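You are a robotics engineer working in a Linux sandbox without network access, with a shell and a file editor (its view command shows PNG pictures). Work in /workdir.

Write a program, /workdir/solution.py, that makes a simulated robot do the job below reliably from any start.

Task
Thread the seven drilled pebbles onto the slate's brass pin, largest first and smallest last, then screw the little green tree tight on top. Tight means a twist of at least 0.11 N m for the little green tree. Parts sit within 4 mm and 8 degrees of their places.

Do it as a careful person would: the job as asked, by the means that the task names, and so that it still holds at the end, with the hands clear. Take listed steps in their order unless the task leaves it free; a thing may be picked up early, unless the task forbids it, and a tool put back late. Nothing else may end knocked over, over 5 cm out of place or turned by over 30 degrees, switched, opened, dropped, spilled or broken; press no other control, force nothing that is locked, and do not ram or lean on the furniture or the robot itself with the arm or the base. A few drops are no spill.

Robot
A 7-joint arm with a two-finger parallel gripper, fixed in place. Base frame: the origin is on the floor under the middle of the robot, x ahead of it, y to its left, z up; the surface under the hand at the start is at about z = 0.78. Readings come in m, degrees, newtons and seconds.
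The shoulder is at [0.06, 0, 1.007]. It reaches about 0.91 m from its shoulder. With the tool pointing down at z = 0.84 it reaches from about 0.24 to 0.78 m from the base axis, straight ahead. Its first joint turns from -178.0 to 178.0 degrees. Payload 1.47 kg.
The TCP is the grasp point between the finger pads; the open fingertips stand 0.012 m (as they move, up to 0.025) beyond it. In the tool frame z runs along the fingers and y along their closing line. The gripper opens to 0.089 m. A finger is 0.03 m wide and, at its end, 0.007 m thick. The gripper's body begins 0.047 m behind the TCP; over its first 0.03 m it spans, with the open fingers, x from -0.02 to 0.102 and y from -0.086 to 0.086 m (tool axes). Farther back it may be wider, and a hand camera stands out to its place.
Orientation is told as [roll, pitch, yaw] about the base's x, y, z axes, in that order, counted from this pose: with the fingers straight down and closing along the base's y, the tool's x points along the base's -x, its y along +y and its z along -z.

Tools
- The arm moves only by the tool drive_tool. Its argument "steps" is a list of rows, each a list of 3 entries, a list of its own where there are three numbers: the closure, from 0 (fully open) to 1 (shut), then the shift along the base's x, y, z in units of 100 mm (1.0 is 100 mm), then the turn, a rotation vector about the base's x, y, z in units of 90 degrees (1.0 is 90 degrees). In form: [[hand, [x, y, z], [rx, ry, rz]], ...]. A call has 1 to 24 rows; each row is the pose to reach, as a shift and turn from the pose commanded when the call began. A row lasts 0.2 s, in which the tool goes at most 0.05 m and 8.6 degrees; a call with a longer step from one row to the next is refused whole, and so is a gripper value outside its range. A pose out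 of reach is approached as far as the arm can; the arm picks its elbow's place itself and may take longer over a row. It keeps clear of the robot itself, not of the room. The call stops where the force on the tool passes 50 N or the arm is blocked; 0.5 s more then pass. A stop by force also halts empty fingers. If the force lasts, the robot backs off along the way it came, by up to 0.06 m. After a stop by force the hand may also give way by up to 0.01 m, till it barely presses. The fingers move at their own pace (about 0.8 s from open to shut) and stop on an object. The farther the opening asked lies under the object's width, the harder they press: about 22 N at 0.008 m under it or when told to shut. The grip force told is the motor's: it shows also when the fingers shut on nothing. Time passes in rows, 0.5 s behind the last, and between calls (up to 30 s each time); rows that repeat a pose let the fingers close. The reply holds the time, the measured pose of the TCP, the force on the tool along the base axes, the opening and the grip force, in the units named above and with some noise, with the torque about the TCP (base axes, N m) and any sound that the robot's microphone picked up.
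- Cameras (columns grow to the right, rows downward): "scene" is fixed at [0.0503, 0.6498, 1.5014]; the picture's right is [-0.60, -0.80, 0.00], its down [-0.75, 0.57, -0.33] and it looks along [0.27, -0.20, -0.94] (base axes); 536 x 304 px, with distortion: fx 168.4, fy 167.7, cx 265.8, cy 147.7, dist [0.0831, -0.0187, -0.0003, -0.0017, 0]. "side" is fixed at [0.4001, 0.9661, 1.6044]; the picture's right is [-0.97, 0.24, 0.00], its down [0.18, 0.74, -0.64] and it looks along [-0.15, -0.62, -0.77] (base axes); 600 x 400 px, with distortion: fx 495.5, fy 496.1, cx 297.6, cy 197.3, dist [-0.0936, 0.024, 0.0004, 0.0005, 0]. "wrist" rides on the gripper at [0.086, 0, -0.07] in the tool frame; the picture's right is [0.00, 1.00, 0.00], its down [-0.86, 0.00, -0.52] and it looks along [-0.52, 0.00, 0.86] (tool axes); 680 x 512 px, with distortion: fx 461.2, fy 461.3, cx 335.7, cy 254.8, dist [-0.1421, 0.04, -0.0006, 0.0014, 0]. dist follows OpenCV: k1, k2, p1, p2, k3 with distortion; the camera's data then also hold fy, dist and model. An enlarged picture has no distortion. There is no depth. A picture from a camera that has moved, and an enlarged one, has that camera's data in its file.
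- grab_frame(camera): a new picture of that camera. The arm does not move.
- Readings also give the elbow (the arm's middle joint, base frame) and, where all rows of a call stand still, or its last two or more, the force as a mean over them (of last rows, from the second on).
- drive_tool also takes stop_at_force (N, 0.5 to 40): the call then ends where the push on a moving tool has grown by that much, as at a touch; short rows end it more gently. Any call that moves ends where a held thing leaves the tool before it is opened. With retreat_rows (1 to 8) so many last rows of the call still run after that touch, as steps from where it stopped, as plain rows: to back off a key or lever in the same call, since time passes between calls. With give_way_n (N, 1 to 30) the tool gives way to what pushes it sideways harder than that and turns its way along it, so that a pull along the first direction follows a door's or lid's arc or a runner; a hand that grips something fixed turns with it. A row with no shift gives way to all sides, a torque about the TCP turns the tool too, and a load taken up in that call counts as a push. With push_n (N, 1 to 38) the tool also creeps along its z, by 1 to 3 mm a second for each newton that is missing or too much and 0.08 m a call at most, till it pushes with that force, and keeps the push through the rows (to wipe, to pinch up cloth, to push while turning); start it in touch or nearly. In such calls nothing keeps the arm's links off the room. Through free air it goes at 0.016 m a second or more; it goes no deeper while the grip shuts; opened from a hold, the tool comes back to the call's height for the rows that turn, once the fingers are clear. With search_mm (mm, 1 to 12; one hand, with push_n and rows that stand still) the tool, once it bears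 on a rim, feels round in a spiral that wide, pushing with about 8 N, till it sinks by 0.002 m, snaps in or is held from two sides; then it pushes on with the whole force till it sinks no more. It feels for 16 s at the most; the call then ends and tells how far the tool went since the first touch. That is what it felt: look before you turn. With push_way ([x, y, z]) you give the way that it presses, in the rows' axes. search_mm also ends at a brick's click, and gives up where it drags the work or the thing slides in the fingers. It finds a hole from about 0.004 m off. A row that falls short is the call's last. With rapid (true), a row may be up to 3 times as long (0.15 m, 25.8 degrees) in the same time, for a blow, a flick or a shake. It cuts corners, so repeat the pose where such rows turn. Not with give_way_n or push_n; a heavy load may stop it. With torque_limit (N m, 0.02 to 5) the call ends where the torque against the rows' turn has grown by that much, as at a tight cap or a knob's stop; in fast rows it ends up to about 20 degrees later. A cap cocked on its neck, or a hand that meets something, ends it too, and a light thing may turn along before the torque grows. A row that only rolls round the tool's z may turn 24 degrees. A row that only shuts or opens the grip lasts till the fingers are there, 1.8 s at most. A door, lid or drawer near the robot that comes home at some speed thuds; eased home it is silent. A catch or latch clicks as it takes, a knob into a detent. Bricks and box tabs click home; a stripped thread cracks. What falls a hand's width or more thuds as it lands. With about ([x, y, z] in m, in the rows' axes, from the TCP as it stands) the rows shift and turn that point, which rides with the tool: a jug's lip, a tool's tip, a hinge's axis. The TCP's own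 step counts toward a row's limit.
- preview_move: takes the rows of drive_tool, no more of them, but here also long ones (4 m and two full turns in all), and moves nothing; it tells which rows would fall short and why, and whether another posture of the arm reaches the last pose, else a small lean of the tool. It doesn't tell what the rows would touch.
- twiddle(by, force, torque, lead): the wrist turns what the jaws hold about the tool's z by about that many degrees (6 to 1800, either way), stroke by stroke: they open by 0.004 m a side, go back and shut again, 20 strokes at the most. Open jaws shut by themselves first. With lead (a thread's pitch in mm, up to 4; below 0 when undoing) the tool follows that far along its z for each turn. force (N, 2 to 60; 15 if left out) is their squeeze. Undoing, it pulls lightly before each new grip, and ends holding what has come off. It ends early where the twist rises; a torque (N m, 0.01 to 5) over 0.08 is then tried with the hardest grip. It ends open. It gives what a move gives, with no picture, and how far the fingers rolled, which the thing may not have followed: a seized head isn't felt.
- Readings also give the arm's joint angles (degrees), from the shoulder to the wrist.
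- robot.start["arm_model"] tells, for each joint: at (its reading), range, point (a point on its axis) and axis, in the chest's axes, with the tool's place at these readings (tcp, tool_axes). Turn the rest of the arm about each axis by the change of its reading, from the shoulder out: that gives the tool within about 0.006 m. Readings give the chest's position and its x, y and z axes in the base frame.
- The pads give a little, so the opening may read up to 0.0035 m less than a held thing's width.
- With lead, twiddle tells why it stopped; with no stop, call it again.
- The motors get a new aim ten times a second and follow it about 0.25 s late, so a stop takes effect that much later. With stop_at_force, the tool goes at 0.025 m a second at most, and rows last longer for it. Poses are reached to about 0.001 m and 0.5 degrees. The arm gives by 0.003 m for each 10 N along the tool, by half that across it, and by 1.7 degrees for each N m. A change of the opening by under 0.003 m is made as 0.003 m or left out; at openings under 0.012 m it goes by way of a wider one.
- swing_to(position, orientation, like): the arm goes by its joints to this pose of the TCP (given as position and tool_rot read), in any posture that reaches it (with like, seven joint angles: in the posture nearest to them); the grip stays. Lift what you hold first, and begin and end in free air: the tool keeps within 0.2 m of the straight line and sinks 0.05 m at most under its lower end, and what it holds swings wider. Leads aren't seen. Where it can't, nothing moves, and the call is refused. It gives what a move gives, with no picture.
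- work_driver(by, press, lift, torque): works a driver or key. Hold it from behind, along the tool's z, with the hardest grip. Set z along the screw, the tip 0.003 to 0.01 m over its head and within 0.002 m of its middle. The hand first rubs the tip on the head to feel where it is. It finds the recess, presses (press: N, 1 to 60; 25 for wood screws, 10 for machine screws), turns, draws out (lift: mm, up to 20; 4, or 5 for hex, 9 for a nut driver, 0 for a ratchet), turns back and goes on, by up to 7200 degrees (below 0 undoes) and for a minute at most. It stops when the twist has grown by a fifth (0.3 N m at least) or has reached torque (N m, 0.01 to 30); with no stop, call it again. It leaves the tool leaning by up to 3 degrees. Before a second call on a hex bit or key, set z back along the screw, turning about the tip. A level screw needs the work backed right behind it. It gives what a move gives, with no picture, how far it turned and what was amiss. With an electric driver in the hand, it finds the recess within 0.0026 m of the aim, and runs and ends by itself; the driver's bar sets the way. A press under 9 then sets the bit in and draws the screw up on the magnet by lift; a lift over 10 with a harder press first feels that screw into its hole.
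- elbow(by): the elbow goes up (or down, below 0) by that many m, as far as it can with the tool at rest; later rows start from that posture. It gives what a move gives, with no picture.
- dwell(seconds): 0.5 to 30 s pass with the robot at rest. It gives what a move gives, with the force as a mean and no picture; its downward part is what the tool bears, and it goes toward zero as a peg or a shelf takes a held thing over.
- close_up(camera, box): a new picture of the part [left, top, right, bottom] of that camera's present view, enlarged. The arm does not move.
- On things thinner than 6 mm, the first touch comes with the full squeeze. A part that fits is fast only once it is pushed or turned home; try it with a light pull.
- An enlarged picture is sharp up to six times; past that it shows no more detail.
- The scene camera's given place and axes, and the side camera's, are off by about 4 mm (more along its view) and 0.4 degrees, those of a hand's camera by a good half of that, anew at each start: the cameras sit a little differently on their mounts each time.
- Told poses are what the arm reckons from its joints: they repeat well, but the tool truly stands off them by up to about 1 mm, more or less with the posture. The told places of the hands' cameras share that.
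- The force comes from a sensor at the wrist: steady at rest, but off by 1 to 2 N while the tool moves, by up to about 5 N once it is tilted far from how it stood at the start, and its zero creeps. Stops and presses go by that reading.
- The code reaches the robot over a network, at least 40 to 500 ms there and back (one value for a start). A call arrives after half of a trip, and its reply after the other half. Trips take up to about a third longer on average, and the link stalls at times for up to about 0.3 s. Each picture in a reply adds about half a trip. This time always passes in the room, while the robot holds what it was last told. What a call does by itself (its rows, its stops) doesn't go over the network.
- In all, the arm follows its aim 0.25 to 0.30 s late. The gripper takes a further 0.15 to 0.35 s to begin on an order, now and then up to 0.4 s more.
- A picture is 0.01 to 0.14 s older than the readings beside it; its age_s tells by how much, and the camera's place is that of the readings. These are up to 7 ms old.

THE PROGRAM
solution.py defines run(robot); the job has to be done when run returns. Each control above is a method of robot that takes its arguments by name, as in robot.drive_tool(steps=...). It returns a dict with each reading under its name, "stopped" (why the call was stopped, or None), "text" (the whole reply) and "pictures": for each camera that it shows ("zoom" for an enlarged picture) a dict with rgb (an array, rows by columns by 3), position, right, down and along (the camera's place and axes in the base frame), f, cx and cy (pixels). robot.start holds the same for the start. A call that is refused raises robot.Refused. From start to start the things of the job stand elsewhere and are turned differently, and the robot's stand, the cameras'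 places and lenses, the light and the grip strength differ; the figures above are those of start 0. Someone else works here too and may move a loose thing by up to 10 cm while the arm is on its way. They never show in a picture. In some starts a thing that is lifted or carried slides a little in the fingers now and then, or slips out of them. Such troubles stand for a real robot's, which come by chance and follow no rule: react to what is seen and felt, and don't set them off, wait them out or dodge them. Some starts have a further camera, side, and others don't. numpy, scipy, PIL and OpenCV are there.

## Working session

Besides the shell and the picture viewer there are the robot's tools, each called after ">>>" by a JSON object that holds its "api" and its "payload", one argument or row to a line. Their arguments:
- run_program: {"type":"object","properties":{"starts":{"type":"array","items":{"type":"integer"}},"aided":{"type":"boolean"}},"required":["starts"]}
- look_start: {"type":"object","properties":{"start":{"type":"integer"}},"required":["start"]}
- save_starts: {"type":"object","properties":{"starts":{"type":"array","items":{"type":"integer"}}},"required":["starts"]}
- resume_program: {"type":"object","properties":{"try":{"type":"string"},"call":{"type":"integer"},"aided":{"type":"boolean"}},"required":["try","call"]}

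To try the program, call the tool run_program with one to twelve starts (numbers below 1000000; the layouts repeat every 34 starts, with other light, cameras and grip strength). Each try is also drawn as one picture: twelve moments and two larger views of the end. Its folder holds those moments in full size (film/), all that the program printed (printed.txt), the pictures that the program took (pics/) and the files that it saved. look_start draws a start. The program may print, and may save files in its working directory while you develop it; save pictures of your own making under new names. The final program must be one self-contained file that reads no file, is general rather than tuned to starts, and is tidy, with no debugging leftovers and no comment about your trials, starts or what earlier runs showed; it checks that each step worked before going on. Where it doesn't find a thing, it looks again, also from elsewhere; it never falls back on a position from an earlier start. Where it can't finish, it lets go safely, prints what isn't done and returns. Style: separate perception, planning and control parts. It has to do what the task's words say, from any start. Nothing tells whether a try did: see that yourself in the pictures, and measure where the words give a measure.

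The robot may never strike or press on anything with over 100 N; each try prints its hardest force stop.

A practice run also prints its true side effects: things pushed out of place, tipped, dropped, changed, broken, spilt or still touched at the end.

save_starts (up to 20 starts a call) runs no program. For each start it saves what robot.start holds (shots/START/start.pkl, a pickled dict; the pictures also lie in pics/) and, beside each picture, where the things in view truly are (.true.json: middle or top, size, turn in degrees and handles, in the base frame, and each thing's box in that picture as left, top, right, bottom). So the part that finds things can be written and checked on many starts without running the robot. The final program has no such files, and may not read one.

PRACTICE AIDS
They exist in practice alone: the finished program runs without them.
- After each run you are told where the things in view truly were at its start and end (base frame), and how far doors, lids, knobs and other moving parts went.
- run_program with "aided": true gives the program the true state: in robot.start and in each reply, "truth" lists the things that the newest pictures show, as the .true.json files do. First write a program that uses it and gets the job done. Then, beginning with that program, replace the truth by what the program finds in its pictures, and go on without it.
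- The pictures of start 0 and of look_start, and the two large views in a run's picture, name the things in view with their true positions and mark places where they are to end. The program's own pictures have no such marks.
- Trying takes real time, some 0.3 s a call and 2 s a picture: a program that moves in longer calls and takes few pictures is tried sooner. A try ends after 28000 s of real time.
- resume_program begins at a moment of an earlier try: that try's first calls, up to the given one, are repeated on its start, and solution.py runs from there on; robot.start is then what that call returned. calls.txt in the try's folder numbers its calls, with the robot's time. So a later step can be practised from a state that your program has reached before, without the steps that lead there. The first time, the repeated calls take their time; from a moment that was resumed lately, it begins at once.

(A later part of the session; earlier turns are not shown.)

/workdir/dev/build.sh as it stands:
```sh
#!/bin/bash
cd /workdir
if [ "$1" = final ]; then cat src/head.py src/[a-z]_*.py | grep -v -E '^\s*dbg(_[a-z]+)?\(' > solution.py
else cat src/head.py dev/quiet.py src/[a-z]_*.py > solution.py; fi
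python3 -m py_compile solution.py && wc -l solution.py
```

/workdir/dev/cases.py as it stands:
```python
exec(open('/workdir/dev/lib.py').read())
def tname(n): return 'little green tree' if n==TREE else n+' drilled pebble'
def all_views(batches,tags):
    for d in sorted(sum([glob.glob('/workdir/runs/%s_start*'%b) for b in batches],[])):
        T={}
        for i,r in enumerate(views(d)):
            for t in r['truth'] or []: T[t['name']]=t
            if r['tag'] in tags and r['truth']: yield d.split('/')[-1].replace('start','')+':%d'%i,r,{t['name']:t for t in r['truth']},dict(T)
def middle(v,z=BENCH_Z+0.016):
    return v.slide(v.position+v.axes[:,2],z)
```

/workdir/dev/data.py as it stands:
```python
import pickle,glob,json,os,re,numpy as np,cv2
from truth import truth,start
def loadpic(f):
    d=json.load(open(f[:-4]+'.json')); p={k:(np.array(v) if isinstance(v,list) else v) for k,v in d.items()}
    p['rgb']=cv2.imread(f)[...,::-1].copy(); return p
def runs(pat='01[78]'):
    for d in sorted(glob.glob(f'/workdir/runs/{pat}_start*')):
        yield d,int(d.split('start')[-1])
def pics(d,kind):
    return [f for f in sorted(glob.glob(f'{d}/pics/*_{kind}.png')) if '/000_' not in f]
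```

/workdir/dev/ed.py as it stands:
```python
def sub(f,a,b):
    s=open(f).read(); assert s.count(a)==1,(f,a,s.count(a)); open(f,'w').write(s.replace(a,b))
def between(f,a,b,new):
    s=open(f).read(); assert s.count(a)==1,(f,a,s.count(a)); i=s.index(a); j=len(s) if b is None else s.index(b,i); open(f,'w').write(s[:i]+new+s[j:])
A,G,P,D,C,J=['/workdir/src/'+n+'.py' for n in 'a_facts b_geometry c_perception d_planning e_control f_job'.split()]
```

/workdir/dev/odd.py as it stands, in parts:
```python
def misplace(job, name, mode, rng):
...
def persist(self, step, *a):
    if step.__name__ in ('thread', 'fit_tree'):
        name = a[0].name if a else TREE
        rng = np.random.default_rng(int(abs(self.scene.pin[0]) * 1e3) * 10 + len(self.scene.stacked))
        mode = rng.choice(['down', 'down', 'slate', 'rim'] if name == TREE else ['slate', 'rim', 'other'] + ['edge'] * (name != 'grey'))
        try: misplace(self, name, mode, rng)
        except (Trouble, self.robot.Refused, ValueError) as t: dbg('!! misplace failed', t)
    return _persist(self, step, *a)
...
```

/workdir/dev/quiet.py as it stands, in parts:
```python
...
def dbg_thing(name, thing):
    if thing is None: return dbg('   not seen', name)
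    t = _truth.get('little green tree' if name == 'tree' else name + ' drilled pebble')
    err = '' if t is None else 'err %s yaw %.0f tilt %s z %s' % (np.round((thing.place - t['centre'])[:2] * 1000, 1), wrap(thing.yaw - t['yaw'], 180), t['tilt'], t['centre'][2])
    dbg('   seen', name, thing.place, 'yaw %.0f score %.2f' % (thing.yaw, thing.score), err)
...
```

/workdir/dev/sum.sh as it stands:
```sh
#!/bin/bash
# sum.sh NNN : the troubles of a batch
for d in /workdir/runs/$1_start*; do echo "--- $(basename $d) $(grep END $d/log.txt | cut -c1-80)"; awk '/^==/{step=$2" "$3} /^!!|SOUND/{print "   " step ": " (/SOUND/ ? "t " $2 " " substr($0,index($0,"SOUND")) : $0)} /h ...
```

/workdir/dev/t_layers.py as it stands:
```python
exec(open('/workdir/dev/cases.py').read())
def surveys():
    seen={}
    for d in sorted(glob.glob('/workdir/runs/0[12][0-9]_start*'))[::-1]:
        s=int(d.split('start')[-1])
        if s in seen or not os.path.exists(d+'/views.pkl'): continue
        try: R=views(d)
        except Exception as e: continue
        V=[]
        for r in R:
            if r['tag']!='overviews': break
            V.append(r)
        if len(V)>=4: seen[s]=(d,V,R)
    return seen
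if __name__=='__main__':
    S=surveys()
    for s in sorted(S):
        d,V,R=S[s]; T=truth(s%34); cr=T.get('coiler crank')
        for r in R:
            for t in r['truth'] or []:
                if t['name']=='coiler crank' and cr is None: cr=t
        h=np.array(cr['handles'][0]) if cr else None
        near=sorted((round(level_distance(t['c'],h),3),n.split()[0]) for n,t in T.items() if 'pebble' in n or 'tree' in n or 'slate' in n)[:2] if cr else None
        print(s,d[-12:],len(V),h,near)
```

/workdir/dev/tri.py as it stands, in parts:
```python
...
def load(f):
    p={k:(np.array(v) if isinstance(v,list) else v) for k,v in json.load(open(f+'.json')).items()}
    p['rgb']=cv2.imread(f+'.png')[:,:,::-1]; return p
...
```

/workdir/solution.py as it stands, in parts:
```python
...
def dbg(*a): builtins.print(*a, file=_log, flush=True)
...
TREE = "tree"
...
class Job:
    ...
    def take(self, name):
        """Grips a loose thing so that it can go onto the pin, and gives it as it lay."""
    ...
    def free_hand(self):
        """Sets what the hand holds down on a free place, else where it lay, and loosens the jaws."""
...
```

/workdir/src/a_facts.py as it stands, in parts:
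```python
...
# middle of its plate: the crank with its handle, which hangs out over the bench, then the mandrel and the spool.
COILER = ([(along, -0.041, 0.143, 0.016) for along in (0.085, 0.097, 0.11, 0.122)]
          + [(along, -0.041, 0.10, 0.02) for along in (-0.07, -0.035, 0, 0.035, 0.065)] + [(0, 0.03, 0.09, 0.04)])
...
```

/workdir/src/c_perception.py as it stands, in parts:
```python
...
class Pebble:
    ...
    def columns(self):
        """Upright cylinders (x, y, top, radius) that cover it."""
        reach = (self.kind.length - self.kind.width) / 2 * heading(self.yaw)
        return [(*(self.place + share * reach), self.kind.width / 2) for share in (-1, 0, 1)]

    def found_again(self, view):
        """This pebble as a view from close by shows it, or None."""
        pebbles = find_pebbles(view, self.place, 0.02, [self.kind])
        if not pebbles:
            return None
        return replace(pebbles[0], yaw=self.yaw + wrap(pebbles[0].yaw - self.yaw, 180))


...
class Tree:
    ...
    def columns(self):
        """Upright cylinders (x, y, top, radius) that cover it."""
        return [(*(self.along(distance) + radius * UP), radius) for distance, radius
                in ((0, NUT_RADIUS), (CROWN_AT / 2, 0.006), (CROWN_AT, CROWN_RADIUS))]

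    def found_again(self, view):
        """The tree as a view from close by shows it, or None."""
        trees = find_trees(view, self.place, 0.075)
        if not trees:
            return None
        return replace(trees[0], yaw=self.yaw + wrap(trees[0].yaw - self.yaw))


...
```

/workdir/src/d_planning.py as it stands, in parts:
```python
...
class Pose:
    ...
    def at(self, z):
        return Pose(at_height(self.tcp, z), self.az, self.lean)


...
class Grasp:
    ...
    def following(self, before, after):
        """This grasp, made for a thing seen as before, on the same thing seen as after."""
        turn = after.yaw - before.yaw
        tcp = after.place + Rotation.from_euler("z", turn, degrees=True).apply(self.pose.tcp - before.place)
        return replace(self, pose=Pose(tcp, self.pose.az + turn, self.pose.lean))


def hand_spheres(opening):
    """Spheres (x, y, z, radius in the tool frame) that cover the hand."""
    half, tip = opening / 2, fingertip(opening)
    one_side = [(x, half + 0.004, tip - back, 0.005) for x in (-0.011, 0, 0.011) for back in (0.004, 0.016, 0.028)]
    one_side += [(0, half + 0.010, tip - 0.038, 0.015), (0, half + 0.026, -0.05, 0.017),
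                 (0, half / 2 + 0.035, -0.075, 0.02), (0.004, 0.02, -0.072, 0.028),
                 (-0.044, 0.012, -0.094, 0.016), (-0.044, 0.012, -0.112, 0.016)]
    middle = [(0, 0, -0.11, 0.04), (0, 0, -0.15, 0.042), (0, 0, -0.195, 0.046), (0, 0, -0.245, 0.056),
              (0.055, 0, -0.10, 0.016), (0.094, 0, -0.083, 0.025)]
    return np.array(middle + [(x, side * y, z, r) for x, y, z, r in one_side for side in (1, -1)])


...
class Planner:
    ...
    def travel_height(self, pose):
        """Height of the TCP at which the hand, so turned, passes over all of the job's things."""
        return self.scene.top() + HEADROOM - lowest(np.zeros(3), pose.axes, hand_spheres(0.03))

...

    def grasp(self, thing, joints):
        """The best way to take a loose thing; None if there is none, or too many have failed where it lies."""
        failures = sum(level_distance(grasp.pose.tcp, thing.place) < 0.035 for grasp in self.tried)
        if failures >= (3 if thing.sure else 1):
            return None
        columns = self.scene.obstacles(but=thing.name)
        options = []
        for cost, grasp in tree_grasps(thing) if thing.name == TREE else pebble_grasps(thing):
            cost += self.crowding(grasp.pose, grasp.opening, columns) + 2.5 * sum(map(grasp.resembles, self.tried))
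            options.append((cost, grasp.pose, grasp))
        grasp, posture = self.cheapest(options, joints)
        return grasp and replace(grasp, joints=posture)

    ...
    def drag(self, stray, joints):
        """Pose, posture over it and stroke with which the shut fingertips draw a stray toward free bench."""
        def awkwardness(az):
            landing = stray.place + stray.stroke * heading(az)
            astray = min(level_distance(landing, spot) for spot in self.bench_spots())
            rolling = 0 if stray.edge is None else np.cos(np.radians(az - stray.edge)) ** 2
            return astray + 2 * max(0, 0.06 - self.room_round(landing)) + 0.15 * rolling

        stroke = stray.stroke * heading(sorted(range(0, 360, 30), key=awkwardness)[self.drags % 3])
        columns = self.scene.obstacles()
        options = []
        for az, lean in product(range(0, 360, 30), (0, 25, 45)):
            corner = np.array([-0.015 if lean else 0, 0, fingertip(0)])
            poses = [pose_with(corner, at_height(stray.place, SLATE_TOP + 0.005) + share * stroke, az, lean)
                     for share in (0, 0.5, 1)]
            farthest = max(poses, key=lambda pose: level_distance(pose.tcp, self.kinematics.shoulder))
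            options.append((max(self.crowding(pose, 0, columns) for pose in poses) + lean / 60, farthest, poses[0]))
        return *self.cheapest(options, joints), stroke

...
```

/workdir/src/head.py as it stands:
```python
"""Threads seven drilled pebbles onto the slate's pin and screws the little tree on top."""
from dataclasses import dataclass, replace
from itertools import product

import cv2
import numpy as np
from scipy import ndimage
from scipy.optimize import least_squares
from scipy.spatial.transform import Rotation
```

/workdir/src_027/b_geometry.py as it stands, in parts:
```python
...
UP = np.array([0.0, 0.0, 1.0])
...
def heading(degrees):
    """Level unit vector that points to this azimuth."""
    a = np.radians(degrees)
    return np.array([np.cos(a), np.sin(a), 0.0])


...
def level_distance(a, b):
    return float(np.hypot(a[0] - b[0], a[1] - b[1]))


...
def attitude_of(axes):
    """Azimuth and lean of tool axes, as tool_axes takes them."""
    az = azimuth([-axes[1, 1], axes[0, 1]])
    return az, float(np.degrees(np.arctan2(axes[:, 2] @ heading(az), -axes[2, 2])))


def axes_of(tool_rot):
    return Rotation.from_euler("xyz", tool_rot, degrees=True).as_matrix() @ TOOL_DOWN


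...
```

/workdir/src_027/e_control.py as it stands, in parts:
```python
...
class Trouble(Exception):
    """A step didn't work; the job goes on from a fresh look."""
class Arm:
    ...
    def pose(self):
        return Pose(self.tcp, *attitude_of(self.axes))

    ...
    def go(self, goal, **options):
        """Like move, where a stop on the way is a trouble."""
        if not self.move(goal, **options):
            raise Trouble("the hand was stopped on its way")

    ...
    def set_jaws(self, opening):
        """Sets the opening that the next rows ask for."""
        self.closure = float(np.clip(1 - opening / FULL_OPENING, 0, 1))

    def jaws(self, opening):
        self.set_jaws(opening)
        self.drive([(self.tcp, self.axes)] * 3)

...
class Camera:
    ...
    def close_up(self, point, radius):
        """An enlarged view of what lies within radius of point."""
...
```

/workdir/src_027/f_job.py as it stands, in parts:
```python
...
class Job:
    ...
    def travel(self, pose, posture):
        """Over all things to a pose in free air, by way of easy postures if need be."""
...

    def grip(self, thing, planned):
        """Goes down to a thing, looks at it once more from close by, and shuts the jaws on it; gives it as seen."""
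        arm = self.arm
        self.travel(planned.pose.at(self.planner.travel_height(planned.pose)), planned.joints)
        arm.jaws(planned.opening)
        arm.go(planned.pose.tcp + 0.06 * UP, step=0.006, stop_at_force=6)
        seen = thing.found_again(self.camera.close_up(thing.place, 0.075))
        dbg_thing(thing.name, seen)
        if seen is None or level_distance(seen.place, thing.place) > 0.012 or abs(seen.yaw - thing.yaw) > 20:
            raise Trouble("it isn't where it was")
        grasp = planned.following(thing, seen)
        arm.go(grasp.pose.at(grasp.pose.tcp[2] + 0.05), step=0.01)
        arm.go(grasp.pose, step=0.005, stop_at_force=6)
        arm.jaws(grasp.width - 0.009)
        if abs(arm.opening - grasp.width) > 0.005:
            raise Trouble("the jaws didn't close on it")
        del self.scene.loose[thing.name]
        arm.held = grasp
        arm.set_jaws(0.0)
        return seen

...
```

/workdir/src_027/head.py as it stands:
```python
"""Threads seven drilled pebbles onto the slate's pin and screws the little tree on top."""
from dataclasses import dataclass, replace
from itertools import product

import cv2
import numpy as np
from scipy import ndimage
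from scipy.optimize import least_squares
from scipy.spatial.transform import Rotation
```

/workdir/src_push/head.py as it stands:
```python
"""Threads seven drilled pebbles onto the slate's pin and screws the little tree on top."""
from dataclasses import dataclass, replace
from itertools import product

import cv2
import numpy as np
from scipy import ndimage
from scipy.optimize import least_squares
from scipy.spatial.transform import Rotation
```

```bash
cd /workdir; dev/sum.sh 028 | grep -v refused; grep coiler runs/028_start*/log.txt; cat > dev/gaps.py <<'E'
exec(open('/workdir/dev/lib.py').read())
H=pickle.load(open('/workdir/dev/handles.pkl','rb'))
def gaps(d,h,lim=0.025):
    step='';prev=None
    for n,l in enumerate(open(d+'/log.txt')):
        if l.startswith('=='): step=l.strip()
        m=re.match(r'(drive|swing) ([\d.]+) (\[.*?\]) (\[.*?\]) F (\[.*?\]).*op ([\d.]+)',l)
        if not m: continue
        tcp,ax,op=np.array(eval(m[3])),axes_of(eval(m[4])),float(m[6])
        sp=hand_spheres(op); c=tcp+sp[:,:3]@ax.T
        pts=h+np.linspace(-0.03,0.014,8)[:,None]*heading(-45)
        dd=c[:,None]-pts[None]; dd[...,2]=np.maximum(dd[...,2],0)
        g=(np.linalg.norm(dd,axis=2)-sp[:,3:]-0.012).min(axis=1)
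        if g.min()<lim: print(n+1,step,m[1],m[2],tcp,np.round(attitude_of(ax)),m[5],'op',op,'gap %.0f'%(1000*g.min()),sp[g.argmin()],'handle in tool',ax.T@(pts[-1]-tcp))
if __name__=='__main__':
    for a in sys.argv[1:]:
        for d in sorted(glob.glob('/workdir/runs/'+a)):
            s=int(d.split('start')[-1])%34
            if s in H: print(d); gaps(d,H[s])
E
python3 dev/gaps.py '028_start*'
```

```text
--- 028_start38 END [] True 742.9
   fit_tree : !! trouble: it isn't where it was
   fit_tree : !! trouble: it has to be taken anew at a handier place
   fit_tree : t 467.9 SOUND thud
   fit_tree : !! trouble: it slipped out of the fingers
--- 028_start41 END [] True 790.8
   thread white: hole shift 1.6
   thread black: !! trouble: the jaws didn't close on it
   thread black: !! drag Stray(place=array([0.4772, 0.6145, 0.796 ]), edge=None, stroke=0.045) Pose(tcp=array([0.4772, 0.6079, 0.8363]), az=90, lean=4
   thread black: !! trouble: it lies awkwardly
--- 028_start45 END [] True 795.8
   thread black: t 320.5 SOUND thud
   thread black: !! trouble: it slipped out of the fingers
--- 028_start46 END [] True 668.7
--- 028_start47 END [] True 817.3
   thread black: !! trouble: it has to be taken anew at a handier place
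--- 028_start48 END [] True 770.8
--- 028_start59 END [] True 760.6
   thread white: !! trouble: it slipped out of the fingers
   fit_tree : !! trouble: it has to be taken anew at a handier place
--- 028_start66 END [] True 811.3
   thread white: hole shift 1.8
   thread green: t 236.0 SOUND thud
   thread green: !! trouble: it slipped out of the fingers
   fit_tree : !! trouble: the hand was stopped on its way
   fit_tree : !! trouble: the hand was stopped on its way
   fit_tree : !! trouble: it has to be taken anew at a handier place
runs/028_start38/log.txt:   coiler 0.65 315 [0.4201 0.705  0.78  ]
runs/028_start41/log.txt:   coiler 0.83 315 [0.385  0.7401 0.78  ]
runs/028_start45/log.txt:   coiler 0.77 315 [0.4549 0.6699 0.78  ]
runs/028_start46/log.txt:   coiler 0.73 315 [0.425 0.705 0.78 ]
runs/028_start47/log.txt:   coiler 0.69 315 [0.4249 0.6349 0.78  ]
runs/028_start48/log.txt:   coiler 0.67 315 [0.3499 0.7051 0.78  ]
runs/028_start59/log.txt:   coiler 0.64 315 [0.4901 0.705  0.78  ]
runs/028_start66/log.txt:   coiler 0.80 315 [0.3201 0.74   0.78  ]
/workdir/runs/028_start38
471 == fit_tree drive 437.3 [0.447 0.533 0.87 ] [-94. -30.] [0.8, 0.3, 0.4] op 0.0435 gap 21 [-0.011 -0.026  0.02   0.005] handle in tool [-0.07  -0.029 -0.006]
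487 == fit_tree drive 456.3 [0.447 0.539 0.868] [-94. -15.] [0.8, 0.3, 0.3] op 0.0432 gap 19 [-0.011 -0.026  0.02   0.005] handle in tool [-0.06  -0.029 -0.027]
490 == fit_tree drive 457.7 [0.45  0.543 0.859] [-94. -15.] [0.8, 0.2, 0.2] op 0.0432 gap 14 [-0.011 -0.026  0.02   0.005] handle in tool [-0.058 -0.028 -0.037]
491 == fit_tree drive 460.7 [0.449 0.543 0.809] [-94. -15.] [0.8, 0.1, 0.2] op 0.0432 gap 5 [-0.044 -0.012 -0.094  0.016] handle in tool [-0.072 -0.028 -0.085]
492 == fit_tree drive 462.6 [0.449 0.543 0.809] [-94. -15.] [1.2, 0.3, 0.5] op 0.0286 gap 5 [-0.044 -0.012 -0.094  0.016] handle in tool [-0.071 -0.028 -0.085]
/workdir/runs/028_start41
342 == thread black drive 331.2 [0.477 0.608 0.901] [90. 45.] [-0.9, -0.7, 0.3] op 0.0 gap 6 [ 0.    -0.01  -0.014  0.015] handle in tool [ 0.017 -0.032  0.004]
343 == thread black drive 336.8 [0.477 0.608 0.854] [90. 45.] [-0.8, -0.4, 0.5] op 0.0 gap 7 [ 0.    -0.01  -0.014  0.015] handle in tool [ 0.051 -0.032 -0.029]
344 == thread black drive 340.9 [0.478 0.607 0.825] [90. 45.] [-0.6, -0.6, 0.8] op 0.0 gap 7 [ 0.    -0.01  -0.014  0.015] handle in tool [ 0.071 -0.033 -0.049]
/workdir/runs/028_start45
83 == thread grey drive 66.6 [0.472 0.495 0.867] [21. 49.] [0.7, -0.8, -1.2] op 0.0728 gap 21 [ 0.011 -0.04   0.014  0.005] handle in tool [ 0.072 -0.038  0.017]
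86 == thread grey drive 68.5 [0.474 0.495 0.857] [21. 49.] [0.9, -0.7, -1.3] op 0.0728 gap 20 [ 0.011 -0.04   0.014  0.005] handle in tool [ 0.079 -0.039  0.009]
87 == thread grey drive 71.7 [0.473 0.495 0.807] [21. 49.] [0.8, -0.8, -1.2] op 0.0728 gap 20 [ 0.011 -0.04   0.014  0.005] handle in tool [ 0.117 -0.038 -0.023]
88 == thread grey drive 73.8 [0.473 0.495 0.807] [21. 49.] [0.7, -0.1, -1.1] op 0.0564 gap 21 [ 0.011 -0.032  0.018  0.005] handle in tool [ 0.116 -0.038 -0.023]
/workdir/runs/028_start46
119 == thread grey drive 84.5 [0.449 0.521 0.899] [18. 49.] [0.2, 0.2, -1.5] op 0.0563 gap 20 [ 0.011 -0.032  0.018  0.005] handle in tool [ 0.041 -0.054  0.031]
121 == thread grey drive 87.1 [0.449 0.521 0.864] [18. 49.] [0.3, 0.0, -1.3] op 0.0563 gap 20 [ 0.011 -0.032  0.018  0.005] handle in tool [ 0.068 -0.054  0.008]
123 == thread grey drive 89.8 [0.45  0.521 0.83 ] [18. 49.] [1.5, -0.4, 1.5] op 0.0563 gap 20 [ 0.011 -0.032  0.018  0.005] handle in tool [ 0.093 -0.054 -0.014]
125 == thread grey drive 90.8 [0.448 0.521 0.83 ] [18. 49.] [0.0, -0.2, 1.0] op 0.0563 gap 21 [ 0.011 -0.032  0.018  0.005] handle in tool [ 0.094 -0.054 -0.014]
127 == thread grey drive 92.4 [0.449 0.521 0.83 ] [18. 49.] [0.3, -0.1, -0.2] op 0.0728 gap 19 [ 0.011 -0.04   0.014  0.005] handle in tool [ 0.094 -0.054 -0.014]
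177 == thread red drive 140.4 [0.448 0.521 0.9  ] [18. 49.] [0.2, 0.0, -1.0] op 0.0524 gap 22 [ 0.011 -0.03   0.018  0.005] handle in tool [ 0.041 -0.054  0.032]
179 == thread red drive 143.0 [0.448 0.52  0.864] [18. 49.] [0.0, -0.3, -0.9] op 0.0519 gap 22 [ 0.011 -0.03   0.018  0.005] handle in tool [ 0.068 -0.054  0.009]
181 == thread red drive 144.8 [0.448 0.52  0.85 ] [18. 49.] [-0.3, 0.0, 0.3] op 0.0519 gap 22 [ 0.011 -0.03   0.018  0.005] handle in tool [ 0.079 -0.054 -0.001]
183 == thread red drive 146.3 [0.448 0.52  0.85 ] [18. 49.] [-0.1, 0.0, 0.7] op 0.0675 gap 20 [ 0.011 -0.038  0.015  0.005] handle in tool [ 0.079 -0.054 -0.001]
394 == thread yellow drive 350.4 [0.447 0.52  0.921] [18. 49.] [-0.4, 0.7, 0.5] op 0.048 gap 24 [ 0.011 -0.028  0.019  0.005] handle in tool [ 0.026 -0.054  0.047]
/workdir/runs/028_start47
320 == thread black drive 313.4 [0.493 0.427 0.869] [147. -20.] [-0.3, 0.5, 0.3] op 0.0528 gap 17 [ 0.     0.052 -0.05   0.017] handle in tool [ 0.042  0.069 -0.059]
323 == thread black drive 315.2 [0.492 0.427 0.859] [138. -20.] [-0.2, 0.6, 0.2] op 0.0528 gap 17 [ 0.     0.048 -0.075  0.02 ] handle in tool [ 0.047  0.059 -0.072]
324 == thread black drive 318.3 [0.492 0.426 0.809] [138. -20.] [-0.1, 0.5, 0.3] op 0.0528 gap 13 [ 0.     0.048 -0.075  0.02 ] handle in tool [ 0.031  0.059 -0.119]
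325 == thread black drive 320.1 [0.492 0.426 0.809] [138. -20.] [-0.2, 0.4, 0.5] op 0.0384 gap 14 [ 0.     0.045 -0.075  0.02 ] handle in tool [ 0.031  0.06  -0.119]
/workdir/runs/028_start48
297 == thread black drive 317.5 [0.344 0.54  0.869] [132.  49.] [0.4, -0.5, 0.0] op 0.0527 gap 12 [ 0.     0.052 -0.05   0.017] handle in tool [ 0.026  0.081 -0.034]
300 == thread black drive 319.6 [0.344 0.539 0.859] [135.  49.] [0.6, -0.3, -0.1] op 0.0527 gap 10 [ 0.     0.052 -0.05   0.017] handle in tool [ 0.032  0.081 -0.042]
301 == thread black drive 322.8 [0.344 0.538 0.808] [135.  49.] [0.5, -0.6, 0.0] op 0.0527 gap 11 [ 0.     0.052 -0.05   0.017] handle in tool [ 0.07   0.082 -0.075]
302 == thread black drive 324.9 [0.344 0.539 0.809] [135.  49.] [1.0, -0.3, 0.0] op 0.0367 gap 16 [ 0.     0.044 -0.05   0.017] handle in tool [ 0.069  0.081 -0.075]
/workdir/runs/028_start59
497 == fit_tree drive 462.4 [0.525 0.536 0.87 ] [-106.  -30.] [-0.3, 0.0, 0.0] op 0.0431 gap 24 [-0.011 -0.026  0.02   0.005] handle in tool [-0.07  -0.011 -0.006]
500 == fit_tree drive 463.9 [0.523 0.535 0.86 ] [-107.  -30.] [-0.1, 0.3, 0.1] op 0.0431 gap 25 [-0.011 -0.026  0.02   0.005] handle in tool [-0.076 -0.011 -0.014]
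501 == fit_tree drive 467.0 [0.523 0.535 0.809] [-107.  -30.] [-0.2, 0.2, -0.3] op 0.0431 gap 25 [-0.011 -0.026  0.02   0.005] handle in tool [-0.101 -0.012 -0.058]
502 == fit_tree drive 468.8 [0.523 0.535 0.81 ] [-107.  -30.] [-0.2, 0.1, -0.2] op 0.0276 gap 22 [-0.011 -0.018  0.021  0.005] handle in tool [-0.101 -0.012 -0.058]
/workdir/runs/028_start66
498 == fit_tree drive 469.7 [0.286 0.595 0.868] [-33. -10.] [0.0, 0.1, -0.7] op 0.0412 gap 6 [ 0.    -0.047 -0.05   0.017] handle in tool [ 0.05  -0.072 -0.052]
501 == fit_tree drive 471.1 [0.287 0.595 0.858] [-34. -10.] [0.0, 0.1, -0.7] op 0.0412 gap 5 [ 0.    -0.047 -0.05   0.017] handle in tool [ 0.047 -0.072 -0.061]
502 == fit_tree drive 473.3 [0.287 0.595 0.837] [-34. -10.] [0.0, 0.2, -0.6] op 0.0412 gap 3 [ 0.    -0.045 -0.075  0.02 ] handle in tool [ 0.043 -0.072 -0.082]
516 == fit_tree drive 491.4 [0.283 0.596 0.866] [-33.   0.] [0.2, 0.3, -0.7] op 0.0415 gap 10 [ 0.    -0.047 -0.05   0.017] handle in tool [ 0.061 -0.072 -0.044]
519 == fit_tree drive 492.9 [0.284 0.596 0.856] [-34.   0.] [0.2, 0.4, -0.6] op 0.0415 gap 9 [ 0.    -0.047 -0.05   0.017] handle in tool [ 0.059 -0.073 -0.054]
520 == fit_tree drive 495.1 [0.284 0.596 0.835] [-34.  -0.] [-0.6, -1.2, 0.4] op 0.0415 gap 7 [ 0.    -0.045 -0.075  0.02 ] handle in tool [ 0.059 -0.073 -0.075]
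534 == fit_tree drive 513.2 [0.278 0.598 0.869] [-66. -15.] [0.0, 0.0, -0.8] op 0.0437 gap 17 [ 0.    -0.048 -0.05   0.017] handle in tool [ 0.004 -0.098 -0.044]
537 == fit_tree drive 514.8 [0.28  0.599 0.859] [-66. -15.] [-0.1, 0.2, -0.7] op 0.0437 gap 15 [ 0.    -0.048 -0.05   0.017] handle in tool [ 0.002 -0.096 -0.054]
538 == fit_tree drive 517.8 [0.28  0.598 0.808] [-66. -15.] [-0.1, 0.1, -0.6] op 0.0437 gap 15 [ 0.    -0.048 -0.05   0.017] handle in tool [-0.012 -0.096 -0.102]
539 == fit_tree drive 519.8 [0.28  0.598 0.809] [-66. -15.] [-0.4, 0.4, -0.4] op 0.0279 gap 20 [ 0.    -0.042 -0.075  0.02 ] handle in tool [-0.012 -0.096 -0.102]
```

```bash
cd /workdir; sed -n 460,510p runs/028_start38/log.txt | cut -c1-200; echo; sed -n 488,524p runs/028_start66/log.txt | cut -c1-230; echo; sed -n 300,365p runs/028_start41/log.txt | cut -c1-200
```

```text
== fit_tree
   route 2
swing 423.7 [0.4011, 0.495, 0.9943] [6.8, 24.2, -153.0] F [0.6, 0.3, -0.1] M [-0.04, 0.08, -0.02] op 0.0887 q [60, 13, 1, 102, -25, 51, 49] [ 62.  13.  -1. 103. -25.  50.  49.]   
swing 425.5 [0.4407, 0.5347, 0.9944] [-0.2, 31.0, -125.4] F [1.0, 0.3, 0.3] M [-0.07, 0.14, 0.05] op 0.0887 q [51, 16, 4, 105, -1, 28, 1] [ 55.  16.  -0. 105.   0.  28.   0.]   
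view 56 locate 425.5 drift [ 0.4 -0.3 -0.7]
   seen tree [0.4635 0.5629 0.7982] yaw 53 score 0.76 
   cheapest 7.22
   grasp [0.4474 0.5334 0.8099] aside -148 lean -30 width 0.0274 [ 48.  20.   3.  97.  25.  41. 129.]
   route 1
swing 429.2 [0.4478, 0.5338, 0.9912] [0.1, -30.2, 85.4] F [0.6, 0.1, 0.5] M [-0.05, 0.09, 0.04] op 0.0887 q [48, 20, 2, 97, 25, 41, 128] [ 48.  20.   3.  97.  25.  41. 129.]   
drive 431.6 [0.4477, 0.5338, 0.9912] [0.1, -30.2, 85.5] F [0.7, 0.2, 0.3] M [-0.05, 0.1, 0.05] op 0.0435 q [48, 20, 2, 97, 25, 41, 128]    
drive 437.3 [0.4467, 0.5333, 0.8699] [0.1, -30.2, 85.5] F [0.8, 0.3, 0.4] M [-0.07, 0.11, 0.07] op 0.0435 q [46, 29, 6, 104, 33, 26, 118] {'stop_at_force': 6}   
view 57 grip 437.3 drift [ 0.3 -0.   0.5]
   seen tree [0.4676 0.5749 0.7982] yaw 55 score 0.82 
!! trouble: it isn't where it was
== fit_tree
drive 439.4 [0.4475, 0.5327, 0.9911] [0.0, -30.2, 85.5] F [0.8, 0.3, 0.1] M [-0.05, 0.12, 0.06] op 0.0435 q [48, 20, 2, 97, 25, 41, 128]    
drive 441.4 [0.4475, 0.5327, 0.9909] [0.1, -30.2, 85.5] F [0.8, 0.2, 0.3] M [-0.05, 0.11, 0.06] op 0.0887 q [48, 20, 2, 97, 26, 41, 128]    
   route 1
swing 444.8 [0.4416, 0.533, 0.9956] [-0.2, 31.4, -125.6] F [0.7, 0.6, 0.7] M [-0.12, 0.11, 0.01] op 0.0887 q [52, 15, 2, 105, -1, 28, 1] [ 54.  16.  -0. 105.   0.  28.  -0.]   
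view 58 locate 444.8 drift [-0.2  0.1  0.4]
   seen tree [0.4627 0.5635 0.7982] yaw 53 score 0.74 
   cheapest 7.80
   grasp [0.4471 0.5392 0.8088] aside -148 lean -15 width 0.0274 [ 51.  28.   1.  79.   9.  61. 142.]
   route 1
swing 448.7 [0.4473, 0.539, 0.99] [-0.2, -15.1, 85.9] F [0.6, 0.3, 0.4] M [-0.06, 0.08, 0.02] op 0.0887 q [53, 28, -2, 79, 10, 60, 142] [ 51.  28.   1.  79.   9.  61. 142.]   
drive 450.6 [0.4472, 0.5389, 0.9903] [-0.2, -15.1, 86.0] F [0.7, 0.2, 0.4] M [-0.04, 0.1, 0.03] op 0.0432 q [53, 28, -2, 79, 10, 60, 142]    
drive 456.3 [0.4472, 0.5392, 0.8684] [-0.2, -15.1, 86.0] F [0.8, 0.3, 0.3] M [-0.05, 0.12, 0.03] op 0.0432 q [51, 34, 1, 90, 11, 44, 139] {'stop_at_force': 6}   
view 59 grip 456.3 drift [ 0.9 -0.  -0.4]
   seen tree [0.4646 0.5677 0.7982] yaw 53 score 0.83 
drive 457.7 [0.4496, 0.5435, 0.8588] [-0.2, -15.2, 86.5] F [0.8, 0.2, 0.2] M [-0.03, 0.12, 0.03] op 0.0432 q [51, 36, 1, 89, 11, 43, 138]    
drive 460.7 [0.4491, 0.5432, 0.8091] [-0.2, -15.2, 86.5] F [0.8, 0.1, 0.2] M [-0.02, 0.11, 0.03] op 0.0432 q [51, 40, 2, 90, 12, 37, 137] {'stop_at_force': 6}   
drive 462.6 [0.4492, 0.5433, 0.8093] [-0.2, -15.2, 86.5] F [1.2, 0.3, 0.5] M [-0.03, 0.12, 0.03] op 0.0286 q [51, 40, 2, 90, 12, 37, 137]    
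!! trouble: it has to be taken anew at a handier place
== fit_tree
drive 464.9 [0.4492, 0.5431, 0.9907] [0.0, -15.0, 86.4] F [0.5, 0.2, -0.5] M [-0.05, 0.09, 0.02] op 0.0275 q [52, 30, 0, 77, 10, 62, 142]    
   cheapest 0.37
   route 1
swing 467.9 [0.521, 0.3205, 0.9902] [0.1, -15.0, 170.2] F [0.3, 0.3, 0.0] M [-0.03, 0.05, 0.01] op 0.0061 q [29, 28, 3, 74, 8, 89, 40] [30. 27.  0. 75.  9. 90. 35.] the held thing left the tool; the c
!! trouble: it slipped out of the fingers
== fit_tree
drive 470.2 [0.5214, 0.3196, 0.9907] [-0.1, -15.0, 170.6] F [0.6, 0.1, 0.1] M [-0.01, 0.08, 0.0] op 0.0887 q [28, 28, 3, 75, 8, 89, 40]    
   route 1
swing 472.8 [0.4408, 0.5337, 1.0945] [-0.1, 31.3, -125.5] F [0.8, 0.2, 0.3] M [-0.05, 0.11, 0.04] op 0.0887 q [52, 12, 2, 94, -1, 43, 0] [54. 12. -0. 93.  0. 43.  0.]   
view 60 views_round 472.8 drift [-0.3  0.  -0.9]
   strays []
   route 1
swing 475.3 [0.457, 0.5563, 1.0955] [-0.1, 31.2, -125.5] F [0.9, 0.3, 0.2] M [-0.05, 0.12, 0.05] op 0.0887 q [52, 18, 2, 86, -1, 46, 0] [54. 18. -0. 86.  0. 46.  0.]   
view 61 overviews 475.3 drift [ 0.  -0.1  0.4]
   strays []
   route 1

   route 2
swing 457.0 [0.2658, 0.5185, 0.995] [6.2, 23.9, -139.7] F [0.0, 0.4, -0.3] M [-0.04, -0.03, -0.02] op 0.0887 q [81, 5, -7, 113, -24, 48, 49] [ 77.   5.  -3. 113. -25.  49.  49.]   
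swing 458.8 [0.288, 0.5531, 0.9956] [-0.1, 31.2, -112.4] F [-0.5, -0.1, -0.6] M [0.06, -0.09, -0.03] op 0.0887 q [72, 5, -5, 119, 1, 25, -1] [ 68.   5.   0. 119.   0.  25.   0.]   
view 57 locate 458.8 drift [ 1.   0.  -0.1]
   seen tree [0.2975 0.5875 0.7982] yaw -33 score 0.99 
   cheapest 5.55
   grasp [0.2856 0.5954 0.808 ] aside -103 lean -10 width 0.0254 [65. 32.  1. 70. 10. 77. 97.]
   route 1
swing 461.9 [0.2855, 0.5958, 0.9909] [0.1, -10.2, 146.6] F [-0.1, 0.2, -0.7] M [-0.02, 0.01, 0.01] op 0.0887 q [65, 33, 0, 69, 10, 77, 97] [65. 32.  1. 70. 10. 77. 97.]   
drive 463.9 [0.2855, 0.5956, 0.9905] [0.1, -10.2, 146.7] F [0.0, 0.2, -0.8] M [-0.01, 0.01, 0.01] op 0.0412 q [65, 33, 0, 69, 10, 77, 97]    
drive 469.7 [0.2856, 0.5954, 0.8677] [0.1, -10.2, 146.7] F [0.0, 0.1, -0.7] M [0.0, 0.01, 0.01] op 0.0412 q [65, 37, 1, 83, 11, 60, 94] {'stop_at_force': 6}   
view 58 grip 469.7 drift [ 0.2 -0.4 -0.5]
   seen tree [0.2983 0.5868 0.7982] yaw -34 score 0.90 
drive 471.1 [0.2866, 0.5952, 0.8579] [0.1, -10.2, 146.2] F [0.0, 0.1, -0.7] M [-0.01, 0.02, 0.01] op 0.0412 q [65, 37, 1, 84, 11, 58, 94]    
drive 473.3 [0.2867, 0.595, 0.8365] [-0.2, -10.1, 146.1] F [0.0, 0.2, -0.6] M [-0.02, 0.01, 0.01] op 0.0412 q [65, 39, 1, 85, 11, 55, 94] {'stop_at_force': 6} stopped in row 7: the force on the tool changed by as much as was aske 
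!! trouble: the hand was stopped on its way
== fit_tree
drive 475.4 [0.2862, 0.5946, 0.9898] [0.0, -10.1, 146.1] F [-0.1, 0.1, -0.7] M [-0.01, 0.01, 0.01] op 0.0412 q [65, 32, 1, 70, 10, 76, 98]    
drive 477.5 [0.2862, 0.5946, 0.9896] [0.0, -10.1, 146.1] F [-0.1, 0.0, -0.7] M [0.0, 0.0, 0.01] op 0.0883 q [65, 32, 1, 70, 10, 76, 98]    
   route 1
swing 480.3 [0.2835, 0.5538, 0.9958] [0.0, 31.5, -111.9] F [-0.2, 0.1, -0.5] M [0.03, -0.04, -0.01] op 0.0883 q [63, 5, 5, 119, -1, 24, 1] [ 68.   5.   0. 119.   0.  25.   0.]   
view 59 locate 480.3 drift [-0.2 -0.1  0.3]
   seen tree [0.2972 0.5873 0.7982] yaw -33 score 0.98 
   cheapest 7.36
   grasp [0.2831 0.5966 0.8058] aside -103 lean 0 width 0.0254 [ 70.  35.   0.  65.   0.  80. 103.]
   route 1
swing 483.5 [0.2831, 0.5966, 0.9886] [0.1, 0.0, 146.7] F [0.3, 0.5, -0.7] M [-0.07, 0.04, 0.0] op 0.0883 q [70, 35, 0, 65, 0, 80, 103] [ 70.  35.   0.  65.   0.  80. 103.]   
drive 485.6 [0.2832, 0.5967, 0.9883] [0.1, 0.0, 146.7] F [0.2, 0.4, -0.6] M [-0.06, 0.03, 0.01] op 0.0415 q [70, 35, 0, 65, 0, 80, 103]    
drive 491.4 [0.2831, 0.596, 0.8658] [0.1, 0.0, 146.7] F [0.2, 0.3, -0.7] M [-0.04, 0.02, 0.01] op 0.0415 q [69, 38, 0, 80, 0, 62, 103] {'stop_at_force': 6}   
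view 60 grip 491.4 drift [ 0.3 -1.2 -0.1]
   seen tree [0.2984 0.5866 0.7982] yaw -34 score 0.93 
drive 492.9 [0.2841, 0.5958, 0.8556] [0.0, 0.0, 146.2] F [0.2, 0.4, -0.6] M [-0.05, 0.03, 0.0] op 0.0415 q [69, 39, 0, 81, 0, 61, 103]    
drive 495.1 [0.2844, 0.5961, 0.8347] [-0.3, 0.0, 146.2] F [-0.6, -1.2, 0.4] M [0.06, -0.04, -0.02] op 0.0415 q [69, 40, 0, 82, 0, 58, 103] {'stop_at_force': 6} stopped in row 7: the force on the tool changed by as much as was aske
!! trouble: the hand was stopped on its way
== fit_tree
drive 497.2 [0.2845, 0.5956, 0.9885] [0.0, 0.0, 146.2] F [0.3, 0.3, -0.7] M [-0.04, 0.03, 0.01] op 0.0415 q [69, 35, 0, 65, 0, 80, 103]    
drive 499.1 [0.2845, 0.5956, 0.9886] [0.0, 0.0, 146.2] F [0.3, 0.3, -0.8] M [-0.03, 0.03, 0.01] op 0.0887 q [69, 35, 0, 65, 0, 80, 103]    

drive 280.0 [0.3361, 0.483, 0.9355] [-0.1, 48.9, -54.4] F [0.2, 0.6, -1.0] M [-0.05, 0.05, 0.07] op 0.042 q [40, 15, 5, 114, 58, 59, -116] {'stop_at_force': 3.5}   
   slide depth 27.0 to land 48.8 [ 0.03 -0.09 -0.1 ]
drive 282.8 [0.3354, 0.483, 0.9008] [-0.1, 48.9, -54.4] F [0.3, 0.5, -1.0] M [-0.04, 0.06, 0.06] op 0.042 q [40, 18, 5, 115, 60, 56, -120] {'stop_at_force': 3.5}   
   slide depth 61.7 to land 14.1 [-0.02 -0.19 -0.03]
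drive 284.6 [0.3361, 0.4832, 0.8865] [0.0, 48.9, -54.4] F [0.1, 0.2, 0.4] M [-0.02, 0.07, 0.06] op 0.042 q [40, 20, 6, 115, 61, 55, -122] {'stop_at_force': 3.5} stopped in row 6: the force on the tool
   slide depth 76.0 to land -0.2 [-0.22 -0.46  1.35]
drive 286.4 [0.3361, 0.4832, 0.8865] [0.0, 48.9, -54.3] F [0.3, 0.6, -0.2] M [-0.04, 0.06, 0.07] op 0.0583 q [40, 20, 6, 115, 61, 55, -122]    
drive 288.2 [0.3363, 0.4831, 0.9893] [0.0, 48.9, -54.4] F [0.2, 0.4, -0.3] M [-0.01, 0.05, 0.04] op 0.0583 q [39, 11, 6, 111, 55, 63, -110]    
drive 290.1 [0.3362, 0.4832, 0.9891] [0.0, 48.9, -54.4] F [0.1, 0.3, -0.3] M [-0.01, 0.05, 0.04] op 0.0889 q [39, 11, 6, 111, 55, 63, -110]    
view 34 uppermost 290.1 drift [0.5 0.  0. ]
   on the stack green ('green', 0.42)
== thread black
   route 2
swing 292.6 [0.3658, 0.5072, 0.9943] [-6.4, 24.8, -92.8] F [-0.4, -0.2, 0.5] M [0.0, -0.05, -0.02] op 0.0889 q [50, 11, 3, 106, 25, 49, -49] [ 51.  11.   3. 105.  25.  49. -49.]   
swing 294.5 [0.3949, 0.5314, 0.9954] [0.1, 31.3, -122.1] F [-1.0, -0.6, 0.7] M [0.03, -0.1, -0.04] op 0.0889 q [61, 10, -3, 112, 1, 26, -1] [ 58.  10.  -0. 112.  -0.  26.   0.]   
view 35 locate 294.5 drift [ 0.1 -0.1 -0.2]
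   seen black [0.4152 0.5605 0.796 ] yaw 90 score 0.66 
   cheapest 6.83
   grasp [0.4152 0.5575 0.809 ] aside -147 lean -20 width 0.0369 [ 53.  25.   1.  86.  14.  54. 138.]
   route 1
swing 298.6 [0.4154, 0.5574, 0.9906] [-0.1, -20.2, 90.1] F [-0.3, -0.2, 0.6] M [0.01, -0.02, -0.01] op 0.0889 q [55, 25, -1, 86, 15, 54, 137] [ 53.  25.   1.  86.  14.  54. 138.]   
drive 300.6 [0.4153, 0.5574, 0.9907] [-0.1, -20.2, 90.2] F [-0.3, -0.3, 0.7] M [0.02, -0.04, -0.01] op 0.0528 q [55, 25, -1, 86, 15, 54, 137]    
drive 306.4 [0.4153, 0.5577, 0.8687] [-0.1, -20.2, 90.2] F [-0.5, -0.4, 0.7] M [0.01, -0.06, -0.02] op 0.0528 q [54, 32, 1, 95, 18, 38, 132] {'stop_at_force': 6}   
view 36 grip 306.4 drift [ 0.4 -0.4 -0.1]
   seen black [0.4152 0.5595 0.796 ] yaw 93 score 0.38 
drive 308.0 [0.4155, 0.5565, 0.8593] [-0.2, -20.1, 92.9] F [-0.6, -0.4, 0.8] M [0.01, -0.08, -0.02] op 0.0528 q [53, 33, 2, 95, 18, 37, 128]    
drive 311.2 [0.4152, 0.5561, 0.8088] [-0.1, -20.1, 92.9] F [-0.5, -0.4, 0.8] M [0.02, -0.06, -0.03] op 0.0528 q [51, 38, 5, 96, 18, 31, 127] {'stop_at_force': 6}   
drive 313.1 [0.4152, 0.5562, 0.809] [-0.2, -20.1, 92.9] F [-0.6, -0.5, 0.7] M [0.03, -0.07, -0.03] op 0.0279 q [51, 38, 5, 96, 18, 31, 127]    
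!! trouble: the jaws didn't close on it
== thread black
drive 315.5 [0.4151, 0.5563, 0.9909] [-0.2, -20.1, 92.9] F [-0.5, -0.5, 0.7] M [0.03, -0.06, -0.03] op 0.0279 q [52, 25, 2, 85, 14, 54, 134]    
drive 317.9 [0.415, 0.5563, 0.9902] [-0.1, -20.1, 92.9] F [-0.7, -0.4, 0.5] M [0.03, -0.09, -0.03] op 0.0884 q [52, 25, 2, 85, 14, 54, 134]    
   route 1
swing 321.5 [0.3958, 0.5292, 0.9955] [0.2, 31.3, -122.0] F [-1.0, -0.6, 0.5] M [0.05, -0.11, -0.05] op 0.0884 q [52, 10, 6, 112, -2, 26, 1] [ 58.  10.  -0. 112.  -0.  26.   0.]   
view 37 locate 321.5 drift [ 0.5 -0.5  0.2]
   seen black [0.4772 0.6145 0.796 ] yaw 105 score 0.62 
   cheapest inf
   cheapest 6.15
!! drag Stray(place=array([0.4772, 0.6145, 0.796 ]), edge=None, stroke=0.045) Pose(tcp=array([0.4772, 0.6079, 0.8363]), az=90, lean=45) [-0.    -0.045  0.   ]
   route 1
swing 324.4 [0.4778, 0.6083, 0.9898] [0.1, 45.1, -89.9] F [-0.9, -0.4, 0.6] M [0.0, -0.07, -0.1] op 0.0884 q [45, 32, 8, 84, 43, 35, -70] [ 46.  32.   6.  84.  45.  35. -71.]   
drive 326.7 [0.4775, 0.6078, 0.9898] [0.2, 45.1, -89.9] F [-1.0, -0.3, 0.4] M [-0.02, -0.09, -0.1] op 0.0 q [45, 32, 8, 85, 44, 35, -70]    
drive 331.2 [0.4767, 0.6081, 0.9009] [0.1, 45.1, -90.0] F [-0.9, -0.7, 0.3] M [0.04, -0.08, -0.1] op 0.0 q [42, 39, 13, 88, 49, 26, -80] {'stop_at_force': 3}   
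drive 336.8 [0.4775, 0.6077, 0.8539] [0.2, 45.1, -89.9] F [-0.8, -0.4, 0.5] M [0.0, -0.06, -0.07] op 0.0 q [40, 44, 16, 88, 52, 22, -86] {'stop_at_force': 2}   
drive 340.9 [0.4779, 0.6072, 0.825] [0.2, 45.1, -89.9] F [-0.6, -0.6, 0.8] M [0.01, -0.08, -0.08] op 0.0 q [39, 47, 18, 87, 53, 20, -89] {'stop_at_force': 2} stopped in row 17: the force on the tool c
drive 345.0 [0.4771, 0.5632, 0.8246] [0.2, 45.2, -90.0] F [-0.8, 0.6, 2.9] M [0.06, -0.06, -0.09] op 0.0 q [32, 42, 23, 96, 58, 18, -97] {'push_n': 3, 'push_way': [0, 0, -1]}   
drive 347.2 [0.4775, 0.5624, 0.9888] [0.2, 45.1, -89.9] F [-0.7, -0.6, 0.3] M [0.03, -0.06, -0.08] op 0.0 q [35, 26, 15, 95, 44, 33, -75]    
!! trouble: it lies awkwardly
== thread black
drive 348.9 [0.4776, 0.5625, 0.9888] [0.2, 45.1, -89.9] F [-0.6, -0.7, 0.3] M [0.03, -0.05, -0.07] op 0.0161 q [35, 26, 15, 95, 44, 33, -75]    
drive 351.4 [0.4776, 0.5625, 0.9888] [0.2, 45.1, -89.9] F [-0.6, -0.6, 0.4] M [0.02, -0.05, -0.06] op 0.0884 q [35, 26, 15, 95, 44, 33, -75]    
   route 1
swing 353.8 [0.3145, 0.4555, 0.9897] [0.0, 31.3, -119.3] F [-0.9, -0.6, 0.5] M [0.05, -0.07, -0.03] op 0.0884 q [59, -9, 2, 136, 1, 22, 0] [ 61.  -8.  -0. 135.  -0.  22.   0.]   
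view 38 sight_pin 353.8 drift [-0.2 -0.5  0.3]
   pin score 0.87 [0.3329 0.4882 0.9332] slant 0.01
   pin moved [0.1 0.  0. ]
view 39 uppermost 353.8 drift [-0.1 -0.3  0.2]
   on the stack black ('green', 0.46)
   route 1
swing 356.7 [0.4564, 0.5842, 1.0949] [-0.2, 31.2, -124.3] F [-1.1, -0.8, 0.5] M [0.07, -0.11, -0.04] op 0.0884 q [55, 23, 1, 78, 0, 48, 0] [56. 23. -0. 78. -0. 48.  0.]   
view 40 views_round 356.7 drift [ 0.  -0.  -0.2]
   seen tree [0.493  0.4733 0.7982] yaw -101 score 0.96 
   seen black [0.4774 0.5729 0.796 ] yaw 102 score 0.66 
   route 1
swing 358.8 [0.4559, 0.5432, 0.9957] [-0.2, 31.4, -126.3] F [-1.3, -0.6, 0.4] M [0.06, -0.13, -0.04] op 0.0884 q [53, 18, 1, 101, 0, 29, 0] [ 54.  19.  -0. 101.  -0.  29.   0.]   
view 41 locate 358.8 drift [ 0.1  0.1 -0.2]
```

```bash
cd /workdir; cat > /tmp/e4.py <<'E'
exec(open('/workdir/dev/ed.py').read())
sub(D,'''    one_side += [(0, half + 0.010, tip - 0.038, 0.015), (0, half + 0.026, -0.05, 0.017),
                 (0, half / 2 + 0.035, -0.075, 0.02), (0.004, 0.02, -0.072, 0.028),''','''    one_side += [(0, half + 0.010, tip - 0.038, 0.015), (0, half + 0.028, -0.05, 0.018),
                 (0, half / 2 + 0.042, -0.077, 0.022), (0.004, 0.02, -0.072, 0.028),''')
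sub(A,"0.143, 0.016)","0.143, 0.017)")
sub(D,'''        """The best way to take a loose thing; None if there is none, or too many have failed where it lies."""
''','''        """The best way to take a loose thing; None if it has to be drawn clear first."""
''')
sub(D,'''        if failures >= (3 if thing.sure else 1):
''','''        if failures >= (3 if thing.sure else 1) or self.is_overhung(thing):
''')
sub(D,'''    def grasp(self, thing, joints):''','''    def is_overhung(self, thing):
        """Whether a thing would meet a fixture as it is lifted."""
        return any(level_distance(column, fixture) < column[3] + fixture[3]
                   for column, fixture in product(thing.columns(), self.scene.ground.fixtures))

    def grasp(self, thing, joints):''')
sub(D,"product(range(0, 360, 30), (0, 25, 45)):","product(range(0, 360, 30), (0, 25, 45, 60)):")
between(J,'''    def grip(self, thing, planned):''','''        arm.go(grasp.pose.at(grasp.pose.tcp[2] + 0.05)''','''    def grip(self, thing, grasp):
        """Goes down to a thing and shuts the jaws on it; gives it as last seen, for the pin from close by."""
        arm = self.arm
        self.travel(grasp.pose.at(self.planner.travel_height(grasp.pose)), grasp.joints)
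        arm.jaws(grasp.opening)
        arm.go(grasp.pose.tcp + 0.06 * UP, step=0.006, stop_at_force=4)
        if grasp.fits_pin:
            seen = thing.found_again(self.camera.close_up(thing.place, 0.075))
            dbg_thing(thing.name, seen)
            if seen is None or level_distance(seen.place, thing.place) > 0.012 or abs(seen.yaw - thing.yaw) > 20:
                raise Trouble("it isn't where it was")
            thing, grasp = seen, grasp.following(thing, seen)
''')
sub(J,"arm.go(grasp.pose, step=0.005, stop_at_force=6)","arm.go(grasp.pose, step=0.005, stop_at_force=4)")
sub(J,'''        arm.set_jaws(0.0)
        return seen''','''        arm.set_jaws(0.0)
        return thing''')
E
python3 /tmp/e4.py; timeout 570 python3 dev/t_plan.py | grep '|.*|'
```

```text
4 | fix | tree:NONE drag (120, 60, array([ 0.023, -0.039,  0.   ]))
7 | fix | black:-151/-20 FETCH gap 32
12 | fix | pin grey gap 17 | pin red gap 17 | pin white gap 17 | pin green gap 18
14 | fix | black:NONE drag (90, 25, array([-0.039,  0.022,  0.   ]))
17 | fix | green:-10/0 FETCH gap 21
25 | fix | tree:-155/-30 FETCH gap 25
32 | fix | tree:-72/30 FETCH gap 29Traceback (most recent call last):
  File "/workdir/dev/t_plan.py", line 21, in <module>
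    s,K,S=scene_of(i); P=Planner(K,S); q=np.array(s['joint angles']); out=[]
          ~~~~~~~~^^^
  File "/workdir/dev/t_plan.py", line 5, in scene_of
    s=start(i); T=truth(i); K=Kinematics(s); S=Scene(K.shoulder); S.pin=at_height(T['slate cairn base']['c'],PIN_TOP)
  File "/workdir/dev/truth.py", line 8, in start
    def start(i): return pickle.load(open(f'/workdir/shots/{i}/start.pkl','rb'))
                                     ~~~~^^^^^^^^^^^^^^^^^^^^^^^^^^^^^^^^^^^^^^
FileNotFoundError: [Errno 2] No such file or directory: '/workdir/shots/38/start.pkl'
```

```bash
cd /workdir; sed -i 's/        if s in seen or not/        if s>33 or s in seen or not/' dev/t_layers.py; python3 - <<'E'
s=open('/workdir/dev/odd.py').read().split('_persist = Job.persist')[0]
s+='''
def do(self):
    self.persist(self.survey); self.persist(self.calibrate)
    rng = np.random.default_rng(int(abs(self.scene.pin[0]) * 1e3))
    def fetch(): self.take(TREE)
    self.persist(fetch); self.free_hand()
    for mode in ('down', 'up', 'down', 'rim'):
        try: misplace(self, TREE, mode, rng)
        except (Trouble, self.robot.Refused, ValueError) as t: dbg('!! misplace failed', t)
        self.persist(fetch); dbg('!! FETCHED'); self.free_hand()
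Job.do = do
'''
open('/workdir/dev/odd_tree.py','w').write(s)
E
dev/build.sh && cat dev/odd_tree.py >> solution.py
```

```text
1733 solution.py
```

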